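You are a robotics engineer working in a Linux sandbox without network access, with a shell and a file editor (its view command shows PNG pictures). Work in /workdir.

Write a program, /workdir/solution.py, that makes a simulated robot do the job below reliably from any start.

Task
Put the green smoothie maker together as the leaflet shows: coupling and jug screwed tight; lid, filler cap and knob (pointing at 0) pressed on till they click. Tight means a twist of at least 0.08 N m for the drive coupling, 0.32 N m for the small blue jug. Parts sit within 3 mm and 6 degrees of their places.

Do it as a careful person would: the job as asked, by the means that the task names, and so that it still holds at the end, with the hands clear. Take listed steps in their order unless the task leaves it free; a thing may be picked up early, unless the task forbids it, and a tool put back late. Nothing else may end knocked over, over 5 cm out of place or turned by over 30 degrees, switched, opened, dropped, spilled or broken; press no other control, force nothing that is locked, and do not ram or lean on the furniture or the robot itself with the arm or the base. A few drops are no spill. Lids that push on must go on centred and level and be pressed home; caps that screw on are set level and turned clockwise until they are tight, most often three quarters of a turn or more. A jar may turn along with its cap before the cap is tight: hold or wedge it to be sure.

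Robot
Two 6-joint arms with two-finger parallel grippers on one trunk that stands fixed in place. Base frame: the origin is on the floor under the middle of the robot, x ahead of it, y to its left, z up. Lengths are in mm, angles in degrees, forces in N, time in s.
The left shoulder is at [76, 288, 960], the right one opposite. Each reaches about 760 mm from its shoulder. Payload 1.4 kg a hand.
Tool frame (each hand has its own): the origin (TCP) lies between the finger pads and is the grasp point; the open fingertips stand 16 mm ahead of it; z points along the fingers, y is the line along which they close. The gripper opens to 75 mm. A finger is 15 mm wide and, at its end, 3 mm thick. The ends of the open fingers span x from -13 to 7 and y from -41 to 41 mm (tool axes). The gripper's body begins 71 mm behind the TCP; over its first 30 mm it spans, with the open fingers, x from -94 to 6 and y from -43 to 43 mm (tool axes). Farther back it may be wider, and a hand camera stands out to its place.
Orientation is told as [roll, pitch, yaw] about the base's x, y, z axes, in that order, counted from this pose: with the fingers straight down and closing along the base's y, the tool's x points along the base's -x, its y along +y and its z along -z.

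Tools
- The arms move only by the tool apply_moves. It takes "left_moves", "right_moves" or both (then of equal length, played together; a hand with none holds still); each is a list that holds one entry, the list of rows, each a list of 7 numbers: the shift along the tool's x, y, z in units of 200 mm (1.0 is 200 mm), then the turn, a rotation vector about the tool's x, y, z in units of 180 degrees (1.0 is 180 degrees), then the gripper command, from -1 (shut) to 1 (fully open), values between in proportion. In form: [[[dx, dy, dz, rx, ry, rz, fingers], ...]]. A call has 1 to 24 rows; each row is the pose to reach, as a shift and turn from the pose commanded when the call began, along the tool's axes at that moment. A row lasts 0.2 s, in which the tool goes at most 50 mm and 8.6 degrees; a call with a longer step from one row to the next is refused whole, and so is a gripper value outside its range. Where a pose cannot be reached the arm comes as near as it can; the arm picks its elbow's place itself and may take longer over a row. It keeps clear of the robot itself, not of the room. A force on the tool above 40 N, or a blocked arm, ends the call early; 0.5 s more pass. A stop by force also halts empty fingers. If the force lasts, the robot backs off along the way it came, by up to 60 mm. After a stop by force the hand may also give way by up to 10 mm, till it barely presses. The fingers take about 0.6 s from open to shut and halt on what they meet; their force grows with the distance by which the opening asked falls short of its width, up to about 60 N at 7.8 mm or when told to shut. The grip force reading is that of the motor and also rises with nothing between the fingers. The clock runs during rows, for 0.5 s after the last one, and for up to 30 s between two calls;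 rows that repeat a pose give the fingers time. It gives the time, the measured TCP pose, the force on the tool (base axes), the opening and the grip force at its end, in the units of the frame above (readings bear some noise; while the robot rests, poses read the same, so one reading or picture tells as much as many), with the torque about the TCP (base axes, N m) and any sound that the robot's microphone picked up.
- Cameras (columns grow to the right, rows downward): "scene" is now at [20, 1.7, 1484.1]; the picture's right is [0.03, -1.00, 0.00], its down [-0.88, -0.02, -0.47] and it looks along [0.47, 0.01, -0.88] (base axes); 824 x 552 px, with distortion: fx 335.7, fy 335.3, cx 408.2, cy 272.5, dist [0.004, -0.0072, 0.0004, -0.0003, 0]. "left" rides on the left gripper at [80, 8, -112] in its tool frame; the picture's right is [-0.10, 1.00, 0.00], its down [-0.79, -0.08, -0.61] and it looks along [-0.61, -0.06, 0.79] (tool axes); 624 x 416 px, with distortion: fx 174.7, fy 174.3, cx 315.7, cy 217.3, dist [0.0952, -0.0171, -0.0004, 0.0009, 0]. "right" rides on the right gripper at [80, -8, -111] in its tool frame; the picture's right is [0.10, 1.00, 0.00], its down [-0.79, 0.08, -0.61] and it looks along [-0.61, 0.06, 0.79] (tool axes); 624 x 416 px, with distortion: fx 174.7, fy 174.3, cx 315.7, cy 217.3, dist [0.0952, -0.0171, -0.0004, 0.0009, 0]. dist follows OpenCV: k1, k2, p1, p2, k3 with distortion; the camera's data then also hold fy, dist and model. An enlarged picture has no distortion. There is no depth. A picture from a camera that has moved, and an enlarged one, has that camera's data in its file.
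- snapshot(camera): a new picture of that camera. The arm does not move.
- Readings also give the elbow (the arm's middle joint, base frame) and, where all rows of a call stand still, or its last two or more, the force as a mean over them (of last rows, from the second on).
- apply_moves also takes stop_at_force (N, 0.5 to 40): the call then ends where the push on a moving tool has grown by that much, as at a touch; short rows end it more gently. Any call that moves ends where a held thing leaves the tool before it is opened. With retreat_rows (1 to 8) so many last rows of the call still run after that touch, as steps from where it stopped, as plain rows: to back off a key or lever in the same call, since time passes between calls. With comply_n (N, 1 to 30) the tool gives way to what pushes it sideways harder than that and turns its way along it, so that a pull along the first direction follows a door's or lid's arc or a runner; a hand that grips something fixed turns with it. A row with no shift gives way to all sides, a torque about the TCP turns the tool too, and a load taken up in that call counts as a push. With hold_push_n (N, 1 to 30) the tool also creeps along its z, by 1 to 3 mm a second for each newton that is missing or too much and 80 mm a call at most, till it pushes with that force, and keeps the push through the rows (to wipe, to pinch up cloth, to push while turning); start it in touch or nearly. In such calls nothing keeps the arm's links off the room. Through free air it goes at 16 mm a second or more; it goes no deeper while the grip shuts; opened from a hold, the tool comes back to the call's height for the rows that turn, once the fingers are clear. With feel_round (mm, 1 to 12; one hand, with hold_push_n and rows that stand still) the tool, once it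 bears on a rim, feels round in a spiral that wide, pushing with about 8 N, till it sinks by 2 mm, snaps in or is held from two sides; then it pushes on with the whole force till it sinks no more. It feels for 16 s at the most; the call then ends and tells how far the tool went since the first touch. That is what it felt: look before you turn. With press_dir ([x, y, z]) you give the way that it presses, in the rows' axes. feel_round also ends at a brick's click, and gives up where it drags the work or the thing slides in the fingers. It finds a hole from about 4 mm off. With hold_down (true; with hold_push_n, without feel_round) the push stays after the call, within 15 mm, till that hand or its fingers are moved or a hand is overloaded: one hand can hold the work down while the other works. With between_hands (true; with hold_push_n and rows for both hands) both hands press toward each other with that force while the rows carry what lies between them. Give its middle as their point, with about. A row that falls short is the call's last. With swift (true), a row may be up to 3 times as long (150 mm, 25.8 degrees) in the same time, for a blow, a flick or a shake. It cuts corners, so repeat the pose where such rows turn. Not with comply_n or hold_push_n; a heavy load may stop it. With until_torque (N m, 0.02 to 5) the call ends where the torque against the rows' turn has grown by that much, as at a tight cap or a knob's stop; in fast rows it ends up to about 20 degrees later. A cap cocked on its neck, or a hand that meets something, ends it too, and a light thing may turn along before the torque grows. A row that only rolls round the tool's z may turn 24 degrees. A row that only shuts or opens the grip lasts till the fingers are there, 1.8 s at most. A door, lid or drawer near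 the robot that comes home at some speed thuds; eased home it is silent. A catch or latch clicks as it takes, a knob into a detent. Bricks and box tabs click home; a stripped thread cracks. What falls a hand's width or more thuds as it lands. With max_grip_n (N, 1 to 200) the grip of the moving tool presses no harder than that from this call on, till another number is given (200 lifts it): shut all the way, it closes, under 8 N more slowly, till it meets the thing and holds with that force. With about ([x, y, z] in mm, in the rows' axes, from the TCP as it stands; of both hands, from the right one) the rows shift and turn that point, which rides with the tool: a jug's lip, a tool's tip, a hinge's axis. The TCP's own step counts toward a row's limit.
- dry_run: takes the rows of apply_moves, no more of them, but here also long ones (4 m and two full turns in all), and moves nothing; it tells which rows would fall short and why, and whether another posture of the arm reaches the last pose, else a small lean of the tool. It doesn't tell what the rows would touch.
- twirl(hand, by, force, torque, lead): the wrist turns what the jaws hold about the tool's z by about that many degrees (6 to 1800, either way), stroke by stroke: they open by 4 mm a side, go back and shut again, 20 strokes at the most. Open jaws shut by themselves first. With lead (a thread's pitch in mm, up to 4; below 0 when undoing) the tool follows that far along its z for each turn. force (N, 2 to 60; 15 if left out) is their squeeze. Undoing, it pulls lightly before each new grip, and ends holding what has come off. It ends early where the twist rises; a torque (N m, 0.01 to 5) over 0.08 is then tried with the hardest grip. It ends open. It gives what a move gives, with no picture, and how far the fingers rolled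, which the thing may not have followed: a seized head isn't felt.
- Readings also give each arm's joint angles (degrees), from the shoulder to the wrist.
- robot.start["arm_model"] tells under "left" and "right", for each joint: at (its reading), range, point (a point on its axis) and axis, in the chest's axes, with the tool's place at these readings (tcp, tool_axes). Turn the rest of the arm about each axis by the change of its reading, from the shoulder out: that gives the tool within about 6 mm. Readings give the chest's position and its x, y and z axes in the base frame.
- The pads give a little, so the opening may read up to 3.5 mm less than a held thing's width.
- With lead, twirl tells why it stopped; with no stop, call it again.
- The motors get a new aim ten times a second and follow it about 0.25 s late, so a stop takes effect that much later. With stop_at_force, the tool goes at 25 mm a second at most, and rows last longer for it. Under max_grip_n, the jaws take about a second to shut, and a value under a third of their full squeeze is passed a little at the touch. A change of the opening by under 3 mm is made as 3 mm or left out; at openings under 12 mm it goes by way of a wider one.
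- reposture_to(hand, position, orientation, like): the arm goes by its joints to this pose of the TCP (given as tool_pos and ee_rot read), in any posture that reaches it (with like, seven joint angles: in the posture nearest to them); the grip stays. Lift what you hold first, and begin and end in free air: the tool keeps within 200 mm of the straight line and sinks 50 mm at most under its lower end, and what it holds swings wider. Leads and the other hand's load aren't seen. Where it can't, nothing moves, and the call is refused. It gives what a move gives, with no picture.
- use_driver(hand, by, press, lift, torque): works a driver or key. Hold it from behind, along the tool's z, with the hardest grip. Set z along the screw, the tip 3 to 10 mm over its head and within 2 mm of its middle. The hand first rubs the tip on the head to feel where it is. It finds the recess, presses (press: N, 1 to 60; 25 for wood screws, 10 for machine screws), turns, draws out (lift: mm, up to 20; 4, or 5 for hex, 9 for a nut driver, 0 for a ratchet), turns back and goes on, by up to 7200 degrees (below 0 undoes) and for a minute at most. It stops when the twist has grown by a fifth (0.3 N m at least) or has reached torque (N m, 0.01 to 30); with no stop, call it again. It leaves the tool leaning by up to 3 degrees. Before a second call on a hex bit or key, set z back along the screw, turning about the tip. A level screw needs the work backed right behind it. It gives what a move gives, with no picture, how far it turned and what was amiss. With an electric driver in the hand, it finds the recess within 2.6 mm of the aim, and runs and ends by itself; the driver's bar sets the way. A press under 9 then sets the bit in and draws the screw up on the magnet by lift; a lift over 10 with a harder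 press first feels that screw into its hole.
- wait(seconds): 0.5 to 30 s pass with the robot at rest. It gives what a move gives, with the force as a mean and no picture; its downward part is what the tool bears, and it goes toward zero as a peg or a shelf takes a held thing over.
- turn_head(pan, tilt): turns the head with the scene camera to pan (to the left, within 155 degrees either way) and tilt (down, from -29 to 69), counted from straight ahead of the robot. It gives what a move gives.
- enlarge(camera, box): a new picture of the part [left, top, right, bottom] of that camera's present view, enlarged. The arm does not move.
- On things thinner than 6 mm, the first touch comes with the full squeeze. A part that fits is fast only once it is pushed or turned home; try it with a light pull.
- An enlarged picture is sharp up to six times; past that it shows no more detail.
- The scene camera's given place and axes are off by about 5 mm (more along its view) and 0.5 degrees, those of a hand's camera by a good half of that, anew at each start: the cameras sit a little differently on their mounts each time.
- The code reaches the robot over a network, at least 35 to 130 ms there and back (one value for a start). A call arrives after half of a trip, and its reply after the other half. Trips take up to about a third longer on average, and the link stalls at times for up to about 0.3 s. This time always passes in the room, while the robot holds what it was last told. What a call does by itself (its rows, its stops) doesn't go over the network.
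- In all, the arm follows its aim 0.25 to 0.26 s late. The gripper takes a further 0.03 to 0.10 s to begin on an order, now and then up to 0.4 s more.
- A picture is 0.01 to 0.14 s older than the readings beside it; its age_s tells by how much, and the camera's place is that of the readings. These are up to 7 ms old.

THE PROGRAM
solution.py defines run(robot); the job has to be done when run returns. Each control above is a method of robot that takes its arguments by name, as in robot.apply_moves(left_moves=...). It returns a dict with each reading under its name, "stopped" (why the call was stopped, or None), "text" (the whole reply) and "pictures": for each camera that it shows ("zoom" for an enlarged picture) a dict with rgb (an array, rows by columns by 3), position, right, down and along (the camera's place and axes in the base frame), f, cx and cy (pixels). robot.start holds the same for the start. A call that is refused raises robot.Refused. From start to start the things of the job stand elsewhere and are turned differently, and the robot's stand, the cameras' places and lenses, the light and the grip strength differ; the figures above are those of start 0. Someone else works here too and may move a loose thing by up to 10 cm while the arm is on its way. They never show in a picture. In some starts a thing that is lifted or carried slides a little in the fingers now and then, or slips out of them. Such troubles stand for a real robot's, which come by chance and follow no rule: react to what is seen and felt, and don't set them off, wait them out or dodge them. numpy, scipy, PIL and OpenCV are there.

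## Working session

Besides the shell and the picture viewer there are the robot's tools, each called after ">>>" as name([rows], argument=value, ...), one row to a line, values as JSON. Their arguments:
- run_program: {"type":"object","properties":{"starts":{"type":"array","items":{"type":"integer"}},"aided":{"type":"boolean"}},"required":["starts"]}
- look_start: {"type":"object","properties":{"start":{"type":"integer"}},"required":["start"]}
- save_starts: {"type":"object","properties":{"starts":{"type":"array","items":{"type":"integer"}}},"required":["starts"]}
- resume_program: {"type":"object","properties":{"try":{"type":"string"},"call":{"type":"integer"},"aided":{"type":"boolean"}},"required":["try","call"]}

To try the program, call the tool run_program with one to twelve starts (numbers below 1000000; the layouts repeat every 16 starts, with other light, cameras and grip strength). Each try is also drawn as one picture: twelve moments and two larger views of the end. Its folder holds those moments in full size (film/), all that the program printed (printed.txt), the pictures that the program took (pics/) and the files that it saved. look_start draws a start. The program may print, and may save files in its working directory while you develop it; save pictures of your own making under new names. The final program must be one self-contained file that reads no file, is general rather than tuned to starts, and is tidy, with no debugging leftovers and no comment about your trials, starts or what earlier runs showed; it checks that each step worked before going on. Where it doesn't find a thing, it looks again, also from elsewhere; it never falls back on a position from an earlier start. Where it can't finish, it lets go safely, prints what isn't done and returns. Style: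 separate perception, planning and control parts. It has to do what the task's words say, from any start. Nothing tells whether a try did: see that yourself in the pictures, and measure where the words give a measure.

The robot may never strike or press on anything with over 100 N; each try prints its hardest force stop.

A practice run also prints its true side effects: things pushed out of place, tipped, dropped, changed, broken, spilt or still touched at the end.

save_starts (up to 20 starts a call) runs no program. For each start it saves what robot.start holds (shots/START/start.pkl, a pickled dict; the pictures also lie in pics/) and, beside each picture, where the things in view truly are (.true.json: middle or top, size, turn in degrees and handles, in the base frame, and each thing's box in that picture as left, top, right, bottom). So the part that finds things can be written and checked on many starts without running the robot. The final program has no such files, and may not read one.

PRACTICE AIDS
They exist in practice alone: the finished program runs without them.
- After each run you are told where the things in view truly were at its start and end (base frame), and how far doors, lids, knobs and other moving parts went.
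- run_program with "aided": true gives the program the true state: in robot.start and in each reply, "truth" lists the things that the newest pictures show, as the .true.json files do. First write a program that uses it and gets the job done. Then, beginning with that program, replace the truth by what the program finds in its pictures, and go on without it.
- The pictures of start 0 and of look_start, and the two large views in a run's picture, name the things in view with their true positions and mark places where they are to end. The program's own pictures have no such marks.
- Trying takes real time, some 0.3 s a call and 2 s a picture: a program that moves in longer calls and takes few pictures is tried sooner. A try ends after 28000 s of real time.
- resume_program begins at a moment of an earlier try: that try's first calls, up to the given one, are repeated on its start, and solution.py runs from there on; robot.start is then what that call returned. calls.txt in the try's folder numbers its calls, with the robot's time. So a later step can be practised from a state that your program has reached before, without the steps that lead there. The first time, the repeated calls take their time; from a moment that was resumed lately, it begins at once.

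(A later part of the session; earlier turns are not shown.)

```bash
cd /workdir && cat src/h_control.py src/b_parts.py
```

```text
# =============================================================================
# Control
# =============================================================================


def tool_reading(reply, name):
    roll, pitch, yaw = reply[name + "_ee_rot"]
    return Pose(reply[name + "_tool_pos"], rot_z(yaw) @ rot([0, pitch, 0]) @ rot([roll, 0, 0]) @ TOOL_DOWN)


def between(start, end, step, turn):
    """Poses along the straight way from start (left out) to end."""
    distance, angle = start.gap(end)
    count = max(1, int(np.ceil(max(distance / step, angle / turn) - 1e-6)))
    return [start.toward(end, k / count) for k in range(1, count + 1)]


def pushing(pose, point, force, twist=0.0):
    """The load about the TCP that pushes down through a point and twists clockwise."""
    return np.concatenate([-force * UP, np.cross(point - pose.p, -force * UP) / 1000 - twist * UP])


def zoom_box(picture, local, radii):
    """The 3:2 box of a camera's plain picture that shows spheres given in the camera's frame."""
    height, width = picture["rgb"].shape[:2]
    depth = np.maximum(local[:, 2:], 20.0)
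    flat = np.clip(local[:, :2] / depth, -1.8, 1.8)
    square = np.sum(flat ** 2, axis=1, keepdims=True)
    k1, k2 = picture["dist"][:2]
    pixels = flat * (1 + k1 * square + k2 * square ** 2) * picture["f"] + [picture["cx"], picture["cy"]]
    spans = np.reshape(radii, (-1, 1)) * picture["f"] * np.sqrt(1 + square) / depth
    low, high = np.maximum((pixels - spans).min(axis=0), 0), np.minimum((pixels + spans).max(axis=0), [width, height])
    half = np.clip(np.max((high - low) / [3, 2]), height / 12, height / 2 - 1) * np.array([1.5, 1])
    middle = np.clip((low + high) / 2, half, [width, height] - half)
    return [int(v) for v in (*(middle - half), *(middle + half))]


class Head:
    """Looks at the table with the scene camera."""

    def __init__(self, robot):
        self.robot, self.lens = robot, None

    def glance(self):
        self.robot.turn_head(pan=0, tilt=57)
        self.lens = self.robot.snapshot(camera="scene")["pictures"]["scene"]
        return self.look(WORKTOP[::10, ::10].reshape(-1, 3), 25)

    def look(self, points, radii):
        box = zoom_box(self.lens, camera_pose(self.lens).inv @ np.atleast_2d(points), radii)
        return View(self.robot.enlarge(camera="scene", box=box)["pictures"]["zoom"])


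class Arm:
    """Moves one hand to true poses, through soft joints that have friction, and looks with its camera."""

    STIFFNESS = np.array([80.0, 80.0, 80.0, 10.0, 10.0, 10.0])
    SAG = np.array([0.0, 0.0, -0.25, 0.2, 0.0, 0.0])
    FRICTION = np.array([0.38, 0.72, 0.55, 0.3, 0.3, 0.3])
    SWING_PLAY = 0.16

    def __init__(self, robot, name):
        self.robot, self.name = robot, name
        self.side = 1 if name == "left" else -1
        self.linkage = Linkage(self.side)
        self.clicks, self.emptied, self.adrift = 0, False, False
        self.ways, self.load, self.burden = None, np.zeros(6), (np.zeros(3), 0.0)
        self.command = tool_reading(robot.start, name)
        self.joints = self.linkage.inverse(self.command)
        self.read(robot.start)
        self.opening = self.width
        self.lens = robot.start["pictures"][name]
        self.mount = self.reading.inv @ camera_pose(self.lens)
        self.calibration = Calibration(self.side, self.mount)

    def read(self, reply):
        self.follow(tool_reading(reply, self.name))
        self.width = reply[self.name + "_grip_width"]
        self.force, self.torque = np.array(reply[self.name + "_wrist_force"]), np.array(reply[self.name + "_torque"])
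        self.emptied |= "left the tool" in (reply.get("stopped") or "")
        self.clicks += any(word in line for line in reply["text"].lower().splitlines() if "heard" in line
                           for word in ("snap", "click"))

    def follow(self, reading):
        """Notes the joints for a reading of the tool. The swing has play: it stays put until its motor has crossed the gap."""
        joints = self.linkage.inverse(reading)
        motor = joints[SWING]
        lead = self.linkage.inverse(self.command)[SWING] - motor
        swing = self.joints[SWING] if abs(lead) < 0.2 else motor - lead
        joints[SWING] = np.clip(swing, motor - self.SWING_PLAY, motor + self.SWING_PLAY)
        self.reading, self.joints = reading, joints

    @property
    def pose(self):
        return self.calibration.tool(self.joints)

    def glance(self):
        return View(self.robot.snapshot(camera=self.name)["pictures"][self.name], self.calibration.camera(self.joints))

    def look(self, points, radii):
        """An enlarged picture of what lies within the radii of the points, taken at rest."""
        for _ in range(3):
            local = self.calibration.camera(self.joints).inv @ np.atleast_2d(points)
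            picture = self.robot.enlarge(camera=self.name, box=zoom_box(self.lens, local, radii))["pictures"]["zoom"]
            before = self.reading
            self.follow(camera_pose(picture) @ self.mount.inv)
            if before.gap(self.reading)[0] < 1.2:
                break
            self.send([self.command])
        view = View(picture, self.calibration.camera(self.joints))
        view.joints = self.joints
        return view

    def send(self, commands, **options):
        """Runs commanded poses as rows. Where the arm falls short of one, it goes on from where it has got to."""
        rows = []
        for command in commands:
            rows += between(rows[-1] if rows else self.command, command, 49.0, 8.4)
        steps = [self.command.inv @ row for row in rows[:24]]
        grip = float(np.clip(self.opening / 37.5 - 1, -1, 1))
        moves = [[[*map(float, step.p / 200), *map(float, rot_vector(step.R) / 180), grip] for step in steps]]
        reply = self.robot.apply_moves(**{self.name + "_moves": moves}, **options)
        self.command = rows[len(steps) - 1]
        self.adrift = (self.adrift or "out of reach" in reply["text"]) and not reply.get("stopped")
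        if reply.get("stopped") or self.adrift:
            self.command, self.load, self.ways = tool_reading(reply, self.name), np.zeros(6), None
        self.read(reply)
        if reply.get("stopped"):
            raise Trouble(reply["stopped"].split(";")[0])
        if self.adrift:
            self.anchor(reply)
        if rows[24:]:
            self.send(rows[24:], **options)

    def anchor(self, reply):
        """Makes the pose that was read the commanded one, which is not known exactly after a shortfall."""
        try:
            self.read(self.robot.reposture_to(hand=self.name, position=reply[self.name + "_tool_pos"],
                                              orientation=reply[self.name + "_ee_rot"], like=reply[self.name + "_joint angles"]))
            self.adrift = False
        except self.robot.Refused:
            self.adrift = True

    def rest(self):
        self.send([self.command] * 3)

    def strain(self, joints, load):
        """How far the joints' aims must lead for the hand to exert a force (N) and a torque about the TCP (N m)."""
        jacobian = self.linkage.jacobian(joints, self.linkage.forward(joints).p)
        return np.degrees(jacobian.T @ (load * [1e-3, 1e-3, 1e-3, 1, 1, 1]) / self.STIFFNESS)

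    def bear_weight(self, point=(0, 0, 0), weight=0.0):
        self.burden = (point, weight)

    def carrying(self, pose):
        """The load that bears the burden: a weight at a point in the hand."""
        return pushing(pose, pose @ self.burden[0], -self.burden[1])

    def aims(self, poses, load):
        """Commands that lead each joint by its friction and its share of the load, to pass through the poses."""
        joints, offsets, band = self.joints, self.calibration.offsets, self.FRICTION
        lead = self.linkage.inverse(self.command) - joints - self.SAG - self.strain(joints, self.load)
        lead = np.clip(lead, -band, band)
        commands = []
        for count, pose in enumerate(poses, 1):
            target = self.calibration.linkage.inverse(pose, JOINT_LOW[ELBOW] - 3 + offsets[ELBOW]) - offsets
            way, travel = np.sign(target - joints), np.abs(target - joints)
            lead += np.minimum(travel / (0.2 * band), 1) ** 2 * way * np.maximum(band - way * lead, 0)
            share = self.load + (load - self.load) * min(1, count / min(len(poses), 6))
            commands.append(self.linkage.forward(target + lead + self.SAG + self.strain(target, share)))
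            joints = target
        return commands

    def move(self, *poses, step=35.0, turn=6.5, load=None):
        """Moves along straight ways through the poses, exerting a load."""
        load = (np.zeros(6) if load is None else np.array(load, float)) + self.carrying(poses[-1])
        path = [self.pose]
        for pose in poses:
            path += between(path[-1], pose, step, turn)
        path += path[-1:] * (int(np.linalg.norm(load - self.load) / 4) + 2 - len(path))
        commands = self.aims(path[1:], load)
        self.load, self.ways = load, None
        self.send(commands)

    def relax(self):
        """Takes the joints' aims back to where they bear the burden and nothing else."""
        self.load, self.ways = self.carrying(self.pose), None
        self.send([self.linkage.forward(self.joints + self.SAG + self.strain(self.joints, self.load))])

    def rates(self, point):
        """How a point in the hand shifts (x, y, z) and turns about the upright for a degree of each joint."""
        jacobian = self.calibration.linkage.jacobian(self.joints + self.calibration.offsets, point)
        return np.vstack([np.radians(jacobian[:3]), jacobian[5]])

    def change_for(self, point, step):
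        """The turns of shoulder and wrist that shift a point in the hand by a small step (x, y, z and maybe a turn)."""
        change, moving = np.zeros(6), [SHOULDER, PITCH, YAW, ROLL][:len(step)]
        change[moving] = np.linalg.solve(self.rates(point)[:len(step), moving], step)
        return change

    def nudge(self, change, rows=1):
        """Turns some joints by small angles while the others stay put in their friction."""
        if self.ways is None:
            aim = self.joints + self.SAG + self.strain(self.joints, self.load)
        else:
            aim = self.linkage.inverse(self.command) - self.ways * self.FRICTION
        self.ways = np.sign(change) * (np.abs(change) > 0.02)
        self.send([self.linkage.forward(aim + self.ways * self.FRICTION + change * row / rows) for row in range(1, rows + 1)])

    def settle(self, place):
        """Nudges the TCP to a place nearby."""
        for _ in range(5):
            if np.linalg.norm(place - self.pose.p) < 1.2:
                break
            self.nudge(0.85 * self.change_for(self.pose.p, place - self.pose.p))
        self.relax()

    def dip(self, point, depth):
        """Lowers a point in the hand by the shoulder alone, by that depth or until it rests on something."""
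        local, rate, asked = self.pose.inv @ point, -self.rates(point)[2, SHOULDER], 0.0
        while True:
            gone = point[2] - (self.pose @ local)[2]
            if gone > depth - 0.7 or asked - gone > 0.8 * rate:
                break
            step = np.clip(depth - gone, 2.0, 6.0 if asked - gone < 0.3 * rate else 2.0)
            self.nudge(np.eye(6)[SHOULDER] * step / rate, int(step / 2))
            asked += step
        self.ways = None

    def set_opening(self, opening, **options):
        self.opening, self.emptied = opening, False
        self.send([self.command], **options)


TABLE, TRAY = 740.0, 744.0
COLLAR_FLOOR, COLLAR_TOP, COLLAR_IN, COLLAR_OUT, SLOT = 92.75, 104.0, 36.0, 45.0, 7.75
SHAFT = np.array([94.0, 0.0, 34.5])
FOOT_FLOOR = 19.4
DIGITS = (
    [[(0, 5.1), (-1.7, 4.6), (-2.8, 3.3), (-3.35, 1.2), (-3.35, -1.2), (-2.8, -3.3), (-1.7, -4.6), (0, -5.1), (1.7, -4.6),
      (2.8, -3.3), (3.35, -1.2), (3.35, 1.2), (2.8, 3.3), (1.7, 4.6)],
     [(0, 3.6), (-1.1, 3), (-1.5, 1.2), (-1.5, -1.2), (-1.1, -3), (0, -3.6), (1.1, -3), (1.5, -1.2), (1.5, 1.2), (1.1, 3)]],
    [[(1, 5.05), (-0.8, 5.05), (-3.3, 3.4), (-3.3, 1.9), (-0.85, 3.4), (-0.85, -3.55), (-3.35, -3.55), (-3.35, -5.05),
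      (3.35, -5.05), (3.35, -3.55), (1, -3.55)]],
    [[(2, 4.7), (0, 5.1), (-2.2, 4.4), (-3.3, 2.4), (-1.5, 2.2), (-0.9, 3.3), (0.3, 3.6), (1.3, 3.1), (1.5, 2), (0.8, 0.8),
      (-2.9, -2.9), (-3.45, -3.8), (-3.45, -5.05), (3.45, -5.05), (3.45, -3.55), (-1.3, -3.55), (2.3, -0.1), (3.2, 1.4), (3.2, 3.2)]],
    [[(0, 5.05), (-2.3, 4.3), (-3.3, 2.5), (-1.5, 2.3), (-0.6, 3.5), (1, 3.3), (1.4, 1.8), (0.5, 0.9), (-1, 0.8), (-1, -0.7),
      (1.1, -1), (1.7, -2.2), (1, -3.3), (-0.8, -3.3), (-1.7, -2.1), (-3.5, -2.3), (-2.3, -4.4), (0, -5.05), (2.3, -4.5),
      (3.5, -2.9), (3.3, -1.2), (1.6, 0.1), (3, 1.2), (3.3, 3), (2.2, 4.5)]])


def base_shape():
    """The motor base: x points from the collar to the panel, the slots and the "0" lie along y."""
    lines = []
    for end in (-1, 1):
        for side in (-SLOT, SLOT):
            a, b = (np.array([side, end * np.sqrt(r * r - SLOT * SLOT), COLLAR_TOP]) for r in (COLLAR_IN, COLLAR_OUT))
            down = (COLLAR_FLOOR - COLLAR_TOP) * UP
            lines += [(a, b), (a, a + down), (b, b + down)]
    for number, outlines in enumerate(DIGITS):
        middle = SHAFT + [-0.5, -0.25, 0] + 26.2 * heading(45 * number - 90)
        for outline in outlines:
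            points = [middle + [-v, u, 0] for u, v in outline]
            lines += zip(points, points[1:] + points[:1])
    rods = [rod for rod in rounded_edges((50, -44.15, 2.8), (135, 44.15, SHAFT[2]), 6.2) if rod[3][0] >= 0]
    rods += [(SHAFT, SHAFT + 7.5 * UP, 3), (COLLAR_FLOOR * UP, (COLLAR_FLOOR + 6.3) * UP, 3)]
    profile = [(0, 4), (63, 4), (61, 40), (51, COLLAR_FLOOR - 3), (48, COLLAR_FLOOR), (COLLAR_OUT, COLLAR_FLOOR, 1),
               (COLLAR_OUT, COLLAR_TOP, 1), (COLLAR_IN, COLLAR_TOP, 1), (COLLAR_IN, COLLAR_FLOOR, 1), (0, COLLAR_FLOOR)]
    return Shape(profile, boxes=[[(40, -42.5, 4.5), (133.4, 42.5, 33)]], rods=rods, lines=lines, spacing=1.8,
                 cuts=[[(-SLOT, -50, COLLAR_FLOOR), (SLOT, 50, COLLAR_TOP + 2)]], outline=(COLLAR_FLOOR - 0.1, 999))


LUGS = [[(33, -6.5, 0.4), (45.25, 6.5, 10.1)], [(-45.25, -6.5, 0.4), (-33, 6.5, 10.1)]]
HANDLE = [((57, 0, 131.5), (78, 0, 129.7), 7), ((91.2, 0, 118), (87.2, 0, 74), 7), ((78, 0, 64.8), (52, 0, 55.3), 7)]
JUG_WALL = Shape([(26, 0), (30, 0), (30, 10), (42.4, 29.5), (55, 127), (55, 144), (54.9, 146), (40.4, 29.5), (26, 9)],
                 rods=HANDLE, clear=True, spacing=3, outline=(-1, 145))
JUG_BEAD = Shape([(54 + 1.3 * np.cos(a), 148.5 + 1.3 * np.sin(a)) for a in np.radians(range(-165, 180, 30))], spacing=2.5)
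SHAPES = {
    "base": base_shape(),
    "knob": Shape([(0, 0.2), (15.95, 0.2), *fillet(15.95, 18, 3.25), (0, 18)], lines=stroke([(3, 0, 18.3), (15, 0, 18.3)], 3),
                  spacing=1.2),
    "coupling": Shape([(3.7, 0.3), (14.67, 0.3), (14.67, 9.3, 1), (3.7, 9.3, 1)], spacing=1.2),
    "foot": Shape([(0, 0.4), (34.87, 0.4), (34.87, 31.5, 1), (31.9, 31.5), (30.65, 30.2, 1), (30.65, FOOT_FLOOR, 1), (0, FOOT_FLOOR)],
                  boxes=LUGS, lines=[edge for lug in LUGS for edge in box_edges(*lug)]),
    "ring": Shape([(23, 0.55), (29.5, 0.55), (29.5, 3.45, 1), (23, 3.45, 1)], spacing=1.5),
    "jug": Stack([(JUG_WALL, Pose()), (JUG_BEAD, Pose())]),
    "lid": Shape([(0, 0), (49.5, 0), (49.5, 10.5), (58, 10.5), (58, 15, 1), (26, 15), (26, 30, 1), (20, 30, 1), (18, 28),
                  (18, 10), (0, 10)], spacing=2.5),
    "cap": Shape([(0, 0), (16.5, 0), (16.5, 7.5), (22, 7.5), *fillet(22, 28, 4.5), (0, 28)], spacing=1.5),
}
MARKED = ("base", "knob", "foot", "jug")


class Seat:
    """Where a part ends on its host, how far above that it first meets the host, and with how much play it goes in.

    While it goes in, the camera watches a thing, in the spheres (x, y, z, radius) given after its name, best from within
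    a sector (bearing from the seat, spread). A part with a period fits only at turns that are multiples of it; one with
    a tip goes in leaning by that angle, far side first.
    """

    def __init__(self, host, pose, entry, play, watch, sector=(0, 180), period=0, tip=0):
        self.host, self.pose, self.entry, self.play = host, pose, entry, play
        self.watch, self.sector, self.period, self.tip = watch, sector, period, tip


COLLAR = ("base", (0, 0, 100, 52))
SEATS = {
    "knob": Seat("base", upright(SHAFT, -90), 8.3, 0.7, ("base", (104, 0, 36, 48)), sector=(68, 100), period=360),
    "coupling": Seat("base", upright((COLLAR_FLOOR - 0.5) * UP), 7.8, 0.7, COLLAR),
    "foot": Seat("base", upright((COLLAR_FLOOR - 0.5) * UP, 90), 11.75, 0.9, COLLAR, period=180),
    "ring": Seat("foot", upright(FOOT_FLOOR * UP), 12.2, 1.1, COLLAR, tip=10),
    "jug": Seat("foot", upright((FOOT_FLOOR + 3.6) * UP), 8.6, 1.0, COLLAR),
    "lid": Seat("jug", upright(139.5 * UP), 10.5, 1.6, ("jug",)),
    "cap": Seat("lid", upright(22.5 * UP), 7.5, 1.4, ("lid",)),
}
```

```bash
cd /workdir && cat src/e_survey.py harness.py dev_run.py; grep -n "class Scene" -A 110 src/d_calib.py | head -5
```

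```text
# =============================================================================
# Perception: finding the things on the table
# =============================================================================

# How a thing stands out from what is round it (brightness, red against green, yellow against blue), where on it
# that shows, at which radii round that point, and at which radius its surroundings lie. The knob is known by its pointer.
LOOKS = {
    "base": ((0.0, -0.22, 0.0), (0, 0, 30), (20, 45), 105),
    "jug": ((-0.05, -0.12, -0.19), (0, 0, 85), (15, 38), 98),
    "lid": ((-0.9, 0.0, 0.0), (0, 0, 15), (25, 48), 80),
    "cap": ((0.15, 0.11, 0.66), (0, 0, 20), (6, 15), 40),
    "ring": ((-0.2, 0.45, 0.22), (0, 0, 8), (26,), 46),
    "foot": ((-0.45, -0.05, -0.05), (0, 0, 22), (14, 28), 58),
    "coupling": ((-0.72, 0.0, 0.0), (0, 0, 7), (6, 10), 26),
    "knob": ((-0.12, 0.12, 0.06), (9, 0, 18), (1.2,), 7),
}
WORKTOP = np.stack(np.meshgrid(np.arange(140, 880, 3.0), np.arange(-570, 570, 3.0), TRAY, indexing="ij"), axis=-1)[:, :, 0]
WITHIN_REACH = np.any([np.linalg.norm((WORKTOP - Linkage(side).root)[..., :2], axis=-1) < 790 for side in (-1, 1)], axis=0)


def tones_round(view, points, radii):
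    """The picture's tones on level circles round the points."""
    return np.array([sample(view.tone, view.project(points + offset)) for radius in radii for offset in circle(radius)])


def likeness(view, name, points):
    """How much the colours at the points, against those nearly all round them, are a thing's; about 1 at best."""
    colour, _, radii, outside = LOOKS[name]
    weights = np.array([1.0, 3.0, 2.5], np.float32)
    contrasts = (tones_round(view, points, radii).mean(axis=0) - tones_round(view, points, [outside])) * weights
    colour = colour * weights / np.sum((colour * weights) ** 2)
    along = np.sort(contrasts @ colour, axis=0)[2]
    across = np.linalg.norm(np.cross(np.median(contrasts, axis=0), colour), axis=-1)
    return (np.minimum(along, 1 + 0.1 * np.tanh(along - 1)) - across / np.maximum(along, 1)) * view.shows(view.project(points))


def likely_places(view, name):
    """The places on the worktop that look most like a thing, best first."""
    _, middle, radii, outside = LOOKS[name]
    score = np.maximum(likeness(view, name, WORKTOP + middle[2] * UP), 0).astype(np.float32)
    score = cv2.GaussianBlur(score, (0, 0), (outside - radii[-1]) / 12) * WITHIN_REACH
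    span = 2 * int(SHAPES[name].radius / 3) + 1
    peaks = (score == cv2.dilate(score, np.ones((span, span)))) & (score > 0.1)
    return WORKTOP[peaks][np.argsort(-score[peaks])]


def level_of(name):
    return {"base": TABLE, "ring": TRAY + 7}.get(name, TRAY)


def verify(view, name, shape, place):
    """The best fit of a thing that stands near a place; it counts for nothing where the colours are wrong.

    The base's shape tells enough, and parts on it hide its colour.
    """
    guess = upright([*place[:2], level_of(name)])
    guesses = [guess] + leanings(guess, (0, 0, 0), 12) * (name == "ring")
    fit = locate(view, shape, guesses, 20 + 1.2 * shape.radius, slack=(20, 20, 4, 1, 1, 15), sweep=180 * (name in MARKED))
    coloured = likeness(view, name, fit.pose @ [LOOKS[name][1]])[0] > 0
    return fit.quality * (coloured or name == "base" and fit.quality > 0.7), fit.pose


def find(eye, view, name, shape, known, last=None):
    """A thing's pose, or None, from enlargements of its last place and of likely ones that no known thing takes up."""
    def taken(point):
        return any(np.linalg.norm((point - pose.p)[:2]) < SHAPES[other].radius + 8 for other, pose in known.items())

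    needed = np.interp(shape.radius, [16, 22, 50], [0.72, 0.6, 0.45])
    best = (needed, None)
    places = [*([last.p] if last else []), *likely_places(view, name)]
    for place in [place for place in places if not taken(place)][:8]:
        close = eye.look(place + shape.height / 2 * UP, {"base": 135, "jug": 105}.get(name, 1.5 * shape.radius + 15) + shape.height / 4)
        quality, pose = verify(close, name, shape, place)
        show(close, [(shape, pose)], 'find%s %.2f' % (name, quality), flip=False)  # dev
        log('find', name, place[:2], fp(pose), 'q %.2f' % quality, 'true', eye.robot.tinfo(name))  # dev
        if quality > best[0] and not taken(pose.p):
            best = (quality, pose)
        if best[0] > needed + 0.1:
            break
    return best[1]


def steepness(tone):
    return np.linalg.norm(np.dstack([cv2.Sobel(tone, cv2.CV_32F, *way) / 8 for way in ((1, 0), (0, 1))]), axis=2)


class Worktop:
    """Tells from the head's view where nothing lies. The base and soft shadows count as bare table."""

    def __init__(self, view, base):
        self.view = view
        sharp = steepness(view.tone) - steepness(cv2.GaussianBlur(view.tone, (0, 0), 2.5))
        self.cluttered = cv2.morphologyEx(cv2.dilate(np.float32(sharp > 0.016), np.ones((3, 3))), cv2.MORPH_CLOSE, np.ones((5, 5)))
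        redness = cv2.GaussianBlur(view.tone[..., 1], (0, 0), 2)
        beside = sample(redness, view.project(base @ circle(85, 36)))
        table = np.median(beside[beside > np.percentile(beside, 75) - 0.09])
        covered = np.maximum(self.cluttered, redness > table + 0.045)
        tower = np.vstack([circle(75, 36), circle(72, 36) + 45 * UP, circle(58, 36) + 125 * UP])
        panel = [corner for edge in box_edges((0, -56, 0), (148, 56, 40)) for corner in edge]
        for solid in (tower, panel):
            cv2.fillConvexPoly(covered, cv2.convexHull(np.round(view.project(base @ solid)).astype(np.int32)), 0)
        self.covered = cv2.morphologyEx(covered, cv2.MORPH_OPEN, np.ones((2 * int(7 * view.scale(base.p)) + 1,) * 2))

    def plain(self, points):
        return sample(self.cluttered, self.view.project(points)) < 0.5

    def bare(self, points):
        return sample(self.covered, self.view.project(points)) < 0.5


def survey(head, scene):
    """Finds the base, with what is mounted on it, and the parts on the worktop; what isn't seen stays as it was."""
    view, seen = head.glance(), {}
    for name in LOOKS:
        if name not in scene.things or scene.on_worktop(name):
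            pose = find(head, view, name, scene.shape(name, whole=True), seen, scene.things.get(name))
            if pose:
                seen[name] = pose
                scene.discover(name, pose)
    if "base" in seen:
        view.pose = view.pose.shifted(scene.things["base"].p - seen["base"].p)
    if "base" in scene.things:
        scene.worktop = Worktop(view, scene.things["base"])
    return seen


# ---- development harness ----
import pickle, time, os, sys, traceback
np.set_printoptions(precision=1, suppress=True, linewidth=200)
KEY = dict(knob='knob', coupling='coupling', ring='ring', foot='foot', base='base', cap='cap', lid='lid', jug='blue')
def true_pose(tr, n):
    t = [t for t in tr if KEY[n] in t['name']]
    if not t: return None
    t = t[0]; p = np.array(t['centre']); p[2] = t['foot_top_z'][0]
    if n == 'base': return upright(p, t['yaw'] - 90) @ Pose([-35.5, 0, 0])
    if n == 'jug': return upright(p, t['yaw'] + 180) @ Pose([-21.5, 0, 0])
    if n == 'knob': return upright(p, t['yaw'] + 180)
    return upright(p, t['yaw'])
LOG = [None]
def log(*a):
    if LOG[0] is None: LOG[0] = open('log.txt', 'w')
    print(*a, file=LOG[0], flush=True)
def fp(P):
    return 'None' if P is None else '%s yaw %.1f tilt %.1f' % (P.p, P.yaw, P.tilt)
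SKIP = ('time', 'left_', 'right_', 'chest', 'head', 'left j', 'right j', 'truth', 'stops so far')
class Logged:
    def __init__(s, robot, n=0):
        s.r = robot; s.start = robot.start; s.Refused = robot.Refused; s.n = n; s.truth = {}; s.note(robot.start); s.t = robot.start['time']
    def note(s, r):
        for t in r.get('truth') or []:
            s.truth[t['name']] = t
    def true(s, n): return true_pose(list(s.truth.values()), n)
    def tinfo(s, n):
        t = [t for t in s.truth.values() if KEY[n] in t['name']]
        return '%s %s tilt %s' % (n, fp(s.true(n))[:-9], t[0]['tilt']) if t else n + ' ?'
    def __getattr__(s, name):
        f = getattr(s.r, name)
        def call(**kw):
            s.n += 1
            r = f(**kw); s.note(r); s.t = r.get('time', s.t)
            if name in ('enlarge', 'snapshot', 'dry_run'): return r
            hands = [h for h in ('left', 'right') if h + '_moves' in kw or kw.get('hand') == h]
            o = {k: (np.round(v, 2).tolist() if isinstance(v, list) else v) for k, v in kw.items() if not k.endswith('_moves')}
            extra = [l for l in r['text'].split('\n') if l.strip() and not l.startswith(SKIP)]
            log('  #%d t%.1f %s %s' % (s.n, s.t, name[:5], o or ''), *['%s rows %d p%s F%s T%s w%.1f/%.0f' % (h[0], len(kw.get(h + '_moves', [[]])[0]), np.array(r[h + '_tool_pos']), np.array(r[h + '_wrist_force']), r[h + '_torque'], r[h + '_grip_width'], r[h + '_gripper_force']) for h in hands], ' | '.join(extra)[:260])
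            return r
        return call
NPIC = [0]
def show(view, items, tag, others=(), flip=True):
    im = ((view.rgb[..., ::-1] / 255.) ** .7 * 255).astype(np.uint8).copy()
    for sh, pose in items:
        p, t = visible_edges(view, sh, pose, others)
        for u in view.project(pose @ p):
            if abs(u).max() < 5000: cv2.circle(im, tuple(np.round(u * 16).astype(int)), 12, (255, 0, 255), -1, cv2.LINE_AA, 4)
    if flip: im = cv2.rotate(im, cv2.ROTATE_180)
    NPIC[0] += 1; cv2.putText(im, '%d %s' % (NPIC[0], tag), (4, 16), 0, .55, (0, 255, 255), 1)
    os.makedirs('dbg', exist_ok=True)
    nm = lambda sh: next((k for k in SHAPES if SHAPES[k] is sh), getattr(sh, 'half', 0) * 2)
    pickle.dump(dict(f=view.f, c=view.centre, png=cv2.imencode('.png', view.rgb)[1], cam=(view.pose.p, view.pose.R), items=[(nm(a), b.p, b.R) for a, b in items], others=[(nm(a), b.p, b.R) for a, b in others]), open('dbg/%03d_%s.pkl' % (NPIC[0], tag.split()[0]), 'wb'))
    cv2.imwrite('dbg/%03d_%s.jpg' % (NPIC[0], tag.split()[0]), im)

def report(H, seat, tag):
    name = H.part; P = H.part_pose; p = Pose(P.p - seat.p, P.R @ seat.R.T); sp = SEATS[name]; rb = H.arm.robot
    t, h = rb.true(name), rb.true(sp.host)
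    log(tag, name, 'est', fp(p), '| true', None if t is None or h is None else t.p - (h @ sp.pose).p, rb.tinfo(name)[-18:])

def run(robot):
    Job(Logged(robot)).run()
140:class Scene:
141-    """Where the things stand, which of them are mounted on the base and fastened there, and where one sits in a hand."""
142-
143-    SURE = 0.62
144-
```

```bash
cd /workdir && sed -n 138,250p src/d_calib.py; cat src/g_plan.py
```

```text
class Scene:
    """Where the things stand, which of them are mounted on the base and fastened there, and where one sits in a hand."""

    SURE = 0.62

    def __init__(self):
        self.things = {"table": Pose(), "robot": Pose()}
        self.mounted = ["base"]
        self.fastened = set()
        self.held = {}
        self.places, self.sides = [], {}
        self.worktop = None

    def around(self, *leaving_out):
        return {name: pose for name, pose in self.things.items() if name not in leaving_out and name not in self.held}

    def seat(self, name, turn=0.0):
        return self.things[SEATS[name].host] @ SEATS[name].pose @ upright((0, 0, 0), turn)

    def shape(self, name, whole):
        """A thing's shape; the whole base takes in what is mounted on it."""
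        if name != "base" or not whole or len(self.mounted) == 1:
            return SHAPES[name]
        return Stack([(SHAPES[other], self.things[name].inv @ self.things[other]) for other in self.mounted])

    def update(self, name, pose):
        """Notes a thing's pose; what is mounted moves along."""
        old = self.things.get(name)
        if name in self.mounted and old:
            change = pose @ old.inv if name == "base" else Pose(pose.p - old.p)
            self.things.update({other: change @ self.things[other] for other in self.mounted})
        self.things[name] = pose

    def discover(self, name, pose):
        """Notes a thing that was seen from afar, standing on the worktop."""
        self.update(name, upright([*pose.p[:2], level_of(name)], pose.yaw))
        self.places.append(pose.p)
        self.sides[name] = np.sign(pose.p[1])

    def on_worktop(self, name):
        return self.things[name].p[2] < TRAY + 20

    def lose(self, name):
        """Notes that a loose part is not where it was thought to be."""
        if name not in self.mounted:
            del self.things[name]

    def unmount(self, name, found):
        """Notes that a part is not on its seat but at that pose as seen from there, or at an unknown place."""
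        self.mounted.remove(name)
        del self.things[name]
        if found:
            self.things[name] = self.seat(name) @ found

    def dropped(self, name, pose):
        """Notes that a part has left the fingers at that pose: it lies below, on its host or on the worktop."""
        seat = self.seat(name)
        over_host = np.linalg.norm((pose.p - seat.p)[:2]) < 25 and pose.p[2] > seat.p[2] - 5
        self.things[name] = upright([*pose.p[:2], min(seat.p[2] + 4, pose.p[2]) if over_host else level_of(name)], pose.yaw)

    def screens(self, arm, name):
        """What may hide a thing from a hand's camera."""
        near = [(SHAPES[other], pose) for other, pose in self.around(name).items()
                if other in SHAPES and other != "jug" and np.linalg.norm((pose.p - arm.pose.p)[:2]) < 170]
        held = [(SHAPES[other], arm.pose @ pose) for other, pose in self.held.items() if other != name]
        return [(Fingers(arm.width + 2 * (arm.opening == 0)), arm.pose), *near, *held]

    def expected(self, arm, name):
        return arm.pose @ self.held[name] if name in self.held else self.things[name]

    def sight(self, arm, name, *spheres, reach=8.0, tilt=1.5):
        """Fits a thing in the hand's picture, within reach (mm) and tilt of where it is thought to be."""
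        shape, spheres = SHAPES[name], np.array(spheres or extent(name), float)
        view = arm.look(self.expected(arm, name) @ spheres[:, :3], spheres[:, 3] + reach)
        guess, others = self.expected(arm, name), self.screens(arm, name)
        slack = (4 + reach / 2,) * 3 + (tilt, tilt, 8)
        sweep = {"base": (0, 15), "knob": (15, 15), "foot": (15, 90), "jug": (15, 180)}.get(name, (0, 0))[reach > 22]

        def merit(fit):
            return fit.quality - 0.08 * np.linalg.norm((fit.pose.p - guess.p) * [1, 1, 2]) / max(reach, 10)

        guesses = variants(view, guess, spheres[0, :3], min(reach, 20), 4 * (tilt > 2) * max(1, tilt / 5), 8 * (sweep > 0))
        if tilt > 2 and name in ("jug", "ring"):
            guesses += leanings(guess, spheres[0, :3], 4 if name == "jug" else 12)
        fit = settle_fit(view, shape, guess, others, slack, sweep)
        for tries, span, level in (([guess], reach, name not in self.held and tilt < 5), (guesses, reach + 8, False)):
            if merit(fit) < (0.83 if reach > 8 or tries is not guesses else 0.7):
                fit = max(fit, locate(view, shape, tries, span, others, slack, level, sweep), key=merit)
        show(view, [(shape, fit.pose)], '%s %.2f' % (name, fit.quality), others)  # dev
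        log('held' if name in self.held else 'look', name, fp(fit.pose), 'q %.2f' % fit.quality, fit.count, 'moved', fit.pose.p - guess.p, 'true', arm.robot.tinfo(name))  # dev
        return view, fit

    def credible(self, arm, name, fit, reach):
        """Whether a fit is good, within reach of where the thing was and, if that stands, at its level."""
        expected = self.expected(arm, name)
        level = level_of(name) if name not in self.held and self.on_worktop(name) else expected.p[2]
        return fit.quality >= self.SURE and fit.pose.gap(expected)[0] < reach and abs(fit.pose.p[2] - level) < 14

    def inspect(self, arm, name, *spheres, reach=8.0, tilt=1.5):
        """Finds a thing anew, standing or in the hand, and gives its pose; a doubtful sighting is taken again."""
        _, fit = self.sight(arm, name, *spheres, reach=reach, tilt=tilt)
        if not self.credible(arm, name, fit, reach):
            arm.rest()
            _, fit = self.sight(arm, name, *spheres, reach=reach + 6, tilt=2 * tilt)
        if not self.credible(arm, name, fit, 2 * reach + 12):
            raise Trouble(f"the {name} is not where it was")
        if name in self.held:
            self.held[name] = arm.pose.inv @ fit.pose
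        else:
            self.update(name, fit.pose)
        return fit.pose


# =============================================================================
# Planning: clearance, grasps and routes
# =============================================================================

# What each thing fills: tubes (inner radius, outer radius, bottom, top) and boxes (low corner, high corner).
BULK = {
    "base": ([(0, 63, 0, 55), (0, 57, 55, 82), (0, 50, 82, COLLAR_FLOOR), (COLLAR_IN, COLLAR_OUT, 90, COLLAR_TOP)],
             [((40, -43, 0), (134.5, 43, 34.5))]),
    "knob": ([(0, 16, 0, 18)], []),
    "coupling": ([(0, 15, 0, 12)], []),
    "foot": ([(0, 35, 0, FOOT_FLOOR), (31, 35, 0, 32)], [((-45, -7, 0), (45, 7, 10))]),
    "ring": ([(23, 30, 0, 4)], []),
    "jug": ([(0, 44, 0, 35), (42, 50, 35, 95), (49, 53, 95, 125), (52, 55, 125, 150)], [((48, -7, 46), (99, 7, 138))]),
    "lid": ([(0, 58, 0, 15), (18, 26, 0, 30)], []),
    "cap": ([(0, 22, 0, 28)], []),
    "robot": ([], [((-100, -450, 793), (176, 450, 858)), ((0, 240, 850), (120, 360, 990)), ((0, -360, 850), (120, -240, 990))]),
    "table": ([], [((-2000, -2000, 0), (2000, 2000, TRAY))]),
}
HAND_BODY = np.array([(x, y, -88, 19) for x in (-78, -44, -10) for y in (-32, 0, 32)] + [(-44, 0, z, 38) for z in (-125, -165, -205)])
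SIGHT_LINE = np.linspace((16, 0, -15, 8), (72, 0, -100, 3), 6)


def top_of(name):
    return max(tube[3] for tube in BULK[name][0])


def clearance(spheres, things):
    """The least gap between spheres (..., n, 4) and the named things at their poses."""
    points, least = spheres[..., :3], np.inf
    for name, pose in things.items():
        local = pose.inv @ points
        flat = np.stack([np.hypot(local[..., 0], local[..., 1]), local[..., 2]], axis=-1)
        tubes, boxes = BULK[name]
        spans = [(flat, (r0 or -r1, z0), (r1, z1)) for r0, r1, z0, z1 in tubes] + [(local, *box) for box in boxes]
        for where, low, high in spans:
            outside = np.maximum(np.subtract(low, where), where - high)
            gap = np.linalg.norm(np.maximum(outside, 0), axis=-1) + np.minimum(outside.max(axis=-1), 0)
            least = np.minimum(least, (gap - spheres[..., 3]).min(axis=-1))
    return least


def hand_spheres(opening, side, tip_allowance=0.0):
    """Spheres (x, y, z, radius) that cover the hand, in the tool's frame."""
    spheres = []
    for back in (0, 7, 15, 24, 35, 48, 63, 80):
        radius = -tip_allowance * max(0, 1 - back / 30)
        for x in np.linspace(-7 - 0.9 * back, 7, 2 + back // 14):
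            for y in (opening / 2, opening / 2 + min(3 + 0.36 * back, 26)):
                spheres += [(x, y, 16 - back, radius), (x, -y, 16 - back, radius)]
    return np.array([*spheres, *HAND_BODY, (84, 8 * side, -117, 24), (45, 0, -130, 16)], float)


def part_spheres(name, held):
    """Points on the outside of a held part, in the tool's frame."""
    tubes, boxes = BULK[name]
    points = [r * heading(a) + z * UP for _, r, *ends in tubes for z in ends for a in range(0, 360, 30)]
    points += [corner for box in boxes for edge in box_edges(*box) for corner in edge]
    return np.hstack([held @ np.array(points), np.zeros((len(points), 1))])


def placed(spheres, poses):
    return np.array([np.hstack([pose @ spheres[:, :3], spheres[:, 3:]]) for pose in poses])


def room(spheres, poses, things):
    """The clearance of the hand's spheres at each pose."""
    return clearance(placed(spheres, poses), things)


class Grip:
    """How a part is taken, with the fingertips at that height: across its middle, or by its wall.

    The wall has that radius. Beyond the greatest lean the camera no longer sees the part's seat.
    """

    def __init__(self, opening, height, weight=0.0, wall=0.0, force=200, greatest_lean=90):
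        self.opening, self.height, self.weight = opening, height, weight
        self.wall, self.force, self.greatest_lean = wall, force, greatest_lean

    def pose(self, part, yaw, lean, side=0, tip=0.0):
        """The tool's pose at a part, which may lie askew or is to be tipped with its far side down."""
        height = self.height + 0.2 * max(0, lean - 50)
        axes, across = tool_axes(yaw, lean), side * self.wall * heading(yaw + 90)
        toe = axes @ [7 if lean >= 0 else -7, 0, 16]
        pose = Pose(part @ (height * UP) + across - (axes @ [1, 0, 9]) * [1, 1, 0] - toe[2] * UP, axes)
        if part.tilt > 4.5:
            pose = pose.turned(rot_vector(rot_between(UP, part.R[:, 2])), part @ (height * UP))
        return pose.turned(side * tip * heading(yaw), part.p - across) if tip else pose


GRIPS = {
    "base": Grip(32, COLLAR_FLOOR + 1, wall=40.4),
    "knob": Grip(44, 3),
    "coupling": Grip(46, 1.5),
    "foot": Grip(24, 22, weight=1.0, wall=33),
    "ring": Grip(20, -2, wall=26.25, force=15),
    "jug": Grip(40, 131, weight=2.0, wall=54, greatest_lean=40),
    "lid": Grip(72, 17.5, weight=0.6),
    "cap": Grip(62, 10.5),
}
YAWS = np.arange(-180, 180, 5)
LEANS = np.arange(-45, 75, 5)


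def awkwardness(lean):
    """The more the tool leans, the lower its camera gets."""
    return max(0, lean - 25) ** 2 / 400


class Planner:
    """Chooses grasps and routes for one arm."""

    def __init__(self, calibration):
        self.calibration, self.side = calibration, calibration.side

    @property
    def linkage(self):
        return self.calibration.linkage

    def margin(self, pose):
        """How far the joints stay from their limits at a pose; below zero it is out of reach."""
        joints = self.linkage.inverse(pose) - self.calibration.offsets
        return min(np.min(joints - JOINT_LOW), np.min(JOINT_HIGH - joints))

    def within_reach(self, pose):
        joints = self.linkage.inverse(pose, JOINT_LOW[ELBOW] + 3) - self.calibration.offsets
        return np.clip(joints, JOINT_LOW + 3, JOINT_HIGH - 3) + self.calibration.offsets

    def merits(self, name, part, lean, side, things, rise=35.0, tip=0.0):
        """How good each of YAWS is for holding the part at that pose, with the camera seeing it; below zero it will not do."""
        poses = [GRIPS[name].pose(part, yaw, lean, side, tip) for yaw in YAWS]
        reach = np.array([min(self.margin(pose) - 5, self.margin(pose.raised(rise)) - 1) for pose in poses])
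        merit = np.minimum(reach / 15, 1)
        near = np.flatnonzero(reach > 0)
        if len(near):
            spheres = placed(hand_spheres(GRIPS[name].opening, self.side, 9), [poses[i] for i in near])
            gap = (np.minimum(clearance(spheres, things), clearance(spheres + [0, 0, 40, 0], {"robot": Pose()})) - 3) / 8
            merit[near] = np.minimum(merit[near], gap) * 0.6 + 0.4 * merit[near] * (gap > 0)
            if part.p[2] < TRAY + 50:
                screens = {other: pose for other, pose in things.items() if other not in (name, "table")}
                merit[near] *= np.where(room(SIGHT_LINE, [poses[i] for i in near], screens) > 0, 1, 0.2)
        straight = np.cos(np.radians(YAWS - bearing(part.p - self.linkage.root)))
        return np.where(merit > 0, merit + 0.1 * (1 + straight) + 0.15 * np.cos(np.radians(2 * lean - 30)), -1.0)

    def table(self, name, part, things, leans=LEANS, **options):
        sides = (-1, 1) if GRIPS[name].wall else (0,)
        return {(lean, side): self.merits(name, part, lean, side, things, **options) for lean in leans for side in sides}

    def route(self, start, end, spheres, things):
        """Poses from start to end by way of the joints, raised as far as it takes to stay clear."""
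        wanted = min(18.0, *room(spheres, [start, end], things)) - 1
        best, widest = None, -np.inf
        for level in np.arange(min(start.p[2], end.p[2]), 1130, 25):
            stations = [self.linkage.inverse(start)]
            stations += [self.within_reach(pose.raised(level - pose.p[2])) for pose in (start, end) if level > pose.p[2]]
            stations.append(self.linkage.inverse(end))
            path = [self.linkage.forward(joints) for a, b in zip(stations, stations[1:])
                    for joints in np.linspace(a, b, int(np.abs(b - a).max() / 4) + 2)[1:]]
            gap = room(spheres, path, things).min()
            if gap > widest + 0.5:
                best, widest = path, gap
            if gap >= wanted:
                break
        return best

    def vantage(self, point, swing, lean, back, up, things):
        """A pose within easy reach from which the hand's camera sees a point below the fingers."""
        yaw = bearing(point - self.linkage.root) + swing
        for extra in range(0, 50, 5):
            for rise in (0, 40, 80):
                pose = Pose(point + (up + rise) * UP - (back + extra) * heading(yaw), tool_axes(yaw, lean + extra))
                if self.margin(pose) > 10 and room(hand_spheres(75, self.side), [pose], things)[0] > 25:
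                    return pose
        return None

    def seatings(self, name, scene):
        """The merits of the grasps in which a part can be set on its seat with the camera watching, if there are any."""
        puts = self.table(name, scene.seat(name), scene.around(name), rise=25, tip=SEATS[name].tip)
        least = min([lean for (lean, _), put in puts.items() if put.max() > 0.3], default=90)
        return {key: put * outlook(name, scene) for key, put in puts.items() if key[0] <= max(least, GRIPS[name].greatest_lean)}

    def transfer(self, name, scene):
        """The grasp (yaw, lean, side) that suits both a part's place and its seat, and the part's turn on the seat; or None."""
        part, puts, period = scene.things[name], self.seatings(name, scene), SEATS[name].period
        if max(put.max() for put in puts.values()) < 0:
            raise Trouble(f"the seat of the {name} is out of reach")
        scores, grasps = common_grasps(self.table(name, part, scene.around()), puts)
        turns = wrap(part.yaw - scene.seat(name).yaw + YAWS)
        scores[np.abs(misfit(turns, period)) > 2.6] = -np.inf
        best = scores.argmax()
        log('plan', name, scores[best], grasps[best], turns[best])  # dev
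        return (grasps[best], turns[best] - misfit(turns[best], period)) if scores[best] > -4 else None

    def stopover(self, name, scene):
        """A grasp and a free place on the worktop, with the right turn, for a part that can't go straight to its seat."""
        part, seatings = scene.things[name], self.seatings(name, scene)
        picks = self.table(name, part, scene.around())
        spots = [*([np.append(part.p[:2], TRAY)] if scene.on_worktop(name) else []), *free_spots(name, scene)]
        spots = [spot for spot in spots if spot[0] > 230 + SHAPES[name].radius and np.hypot(*(spot - self.linkage.root)[:2]) < 570]
        turns = part.yaw - scene.seat(name).yaw + YAWS[:, None] + YAWS
        choices = []
        while spots and len(choices) < 5:
            spot = min(spots, key=lambda spot: np.linalg.norm(spot - part.p))
            spots = [other for other in spots if np.linalg.norm(other - spot) > 15 + SHAPES[name].radius / 2]
            puts = self.table(name, upright(spot), scene.around(name))
            there, grasps = common_grasps(picks, puts, least=0.1)
            onward = minimum_filter1d(common_grasps(puts, seatings, least=0.3)[0], 5, mode="wrap")
            scores = (there[:, None] + onward - 0.1 * np.abs(misfit(turns, SEATS[name].period))).max(axis=1)
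            best = scores.argmax()
            log('plan stop', name, spot, scores[best], grasps[best], YAWS[best])  # dev
            if np.isfinite(scores[best]):
                choices.append((scores[best] - 0.05 * len(choices), grasps[best], upright(spot, part.yaw + YAWS[best])))
        if not choices:
            raise Trouble(f"the {name} and its seat are not both within reach")
        return max(choices, key=lambda choice: choice[0])[1:]

    def stroke(self, name, scene, angle):
        """The grasp from which a seated part can be turned farthest toward that angle."""
        part = scene.things[name]
        starts = self.table(name, part, scene.around(), LEANS[::2], rise=20)
        ways = self.table(name, part, scene.around(name), LEANS[::2], rise=10)
        best = (-np.inf,)
        for key, start in starts.items():
            turn = np.minimum(free_turn(ways[key], int(np.sign(angle)) or 1), abs(angle))
            end = ways[key][(np.arange(len(YAWS)) + (np.sign(angle) * turn / 5).astype(int)) % len(YAWS)]
            score = np.where(start > 0, (turn + 25 * (start + end)) * outlook(name, scene) - 40 * awkwardness(key[0]), -np.inf)
            best = max(best, (score.max(), (YAWS[score.argmax()], *key)))
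        log('stroke plan', name, best)  # dev
        if not np.isfinite(best[0]):
            raise Trouble(f"the {name} is out of reach")
        return best[1]

    def drag(self, name, scene, way):
        """The grasp on the collar or the foot by which the base can be slid that way, and the way; None if there is none."""
        base, part = scene.things["base"], scene.things[name]
        there = {other: pose.shifted(way * (other in scene.mounted)) for other, pose in scene.around().items()}
        starts, ends = self.table(name, part, scene.around()), self.table(name, part.shifted(way), there)
        off_slot = (np.abs(wrap(YAWS - base.yaw, 180)) > 27) | (name != "base")
        scores = {key: np.minimum(starts[key], ends[key]) * off_slot for key in starts}
        key = max(scores, key=lambda key: scores[key].max())
        return ((YAWS[scores[key].argmax()], *key), way) if scores[key].max() > 0 else None

    def free_way(self, name, scene, grasp, angle):
        """How far toward that angle the hand can turn a seated part that it holds at that yaw, lean and side."""
        yaw, lean, side = grasp
        merits = self.merits(name, scene.seat(name), lean, side, scene.around(name), rise=10)
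        free = free_turn(merits, int(np.sign(angle)) or 1)[np.argmin(np.abs(wrap(YAWS - yaw)))]
        return np.sign(angle) * min(free, abs(angle))


def outlook(name, scene):
    """For each of YAWS: 1 where the camera has a good view of a part's seat, else a small weight."""
    toward, spread = SEATS[name].sector
    return np.where(np.abs(wrap(YAWS + 180 - scene.seat(name).yaw - toward)) <= spread, 1.0, 0.2)


def misfit(turn, period):
    """By how much a part's turn on its seat is off the nearest one that fits."""
    return wrap(turn, period) if period else 0 * turn


def common_grasps(picks, puts, least=0.0):
    """For each of YAWS as the hand's turn on the way: the score of the best grasp that has merit in both tables, and that grasp."""
    keys = sorted(picks.keys() & puts.keys())
    ends = (np.arange(len(YAWS))[:, None] + YAWS // 5) % len(YAWS)
    scores = []
    for key in keys:
        pick, put = picks[key][:, None], puts[key][ends]
        both = np.minimum(pick, put)
        scores.append(np.where(both > least, both + 0.1 * (pick + put) - awkwardness(key[0]), -np.inf))
    scores = np.vstack(scores)
    return scores.max(axis=0), [(YAWS[row % len(YAWS)], *keys[row // len(YAWS)]) for row in scores.argmax(axis=0)]


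def free_turn(merits, way):
    """For each of YAWS, by how many degrees the hand can go on turning that way."""
    free = [np.roll(merits, -way * k) > 0.2 for k in range(1, 25)]
    return 5 * np.cumprod(free, axis=0).sum(axis=0)


def free_spots(name, scene):
    """Places between those where things have stood that are level and leave room for a part."""
    hull = cv2.convexHull(np.float32(scene.places)[:, :2].copy())
    spots = np.array([spot for spot in WORKTOP[::4, ::4].reshape(-1, 3) if cv2.pointPolygonTest(hull, tuple(spot[:2]), False) > 0])
    stand, width = BULK[name][0][0][1], np.abs(part_spheres(name, Pose())[:, :2]).max()
    disc = np.vstack([circle(radius, int(radius)) for radius in np.arange(4, max(stand + 8, 35), 5)])
    spheres = np.hstack([spots + top_of(name) / 2 * UP, np.full((len(spots), 1), width + 12)])
    return spots[scene.worktop.plain(spots[:, None] + disc).all(axis=1) & (clearance(spheres[:, None], scene.around(name, "table")) > 0)]


def handier_way(scene):
    """By how much the base should be slid over the bare table so that both arms reach it well, if need be."""
    base = scene.things["base"]
    left, right = Linkage(1).root, Linkage(-1).root
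    works = [(base.p, left), (base.p, right)] + [(base @ SHAFT, left)] * ("knob" not in scene.mounted)

    def stretch(way):
        return max(500, *(np.linalg.norm((point + way - root)[:2]) for point, root in works))

    outline = [(x, y, 0) for x in range(50, 147, 4) for y in (-44, 44)] + [(146, y, 0) for y in range(-44, 45, 4)]
    outline = base @ np.vstack([circle(62, 90), outline])
    best, least = None, min(stretch(0) - 15, 999 * (stretch(0) > 545))
    for direction in map(heading, range(100, 261, 4)):
        for distance in range(8, 230, 4):
            way = distance * direction
            if not scene.worktop.bare(outline + way).all():
                break
            if stretch(way) + 0.1 * distance < least:
                best, least = way, stretch(way) + 0.1 * distance
    return best
```

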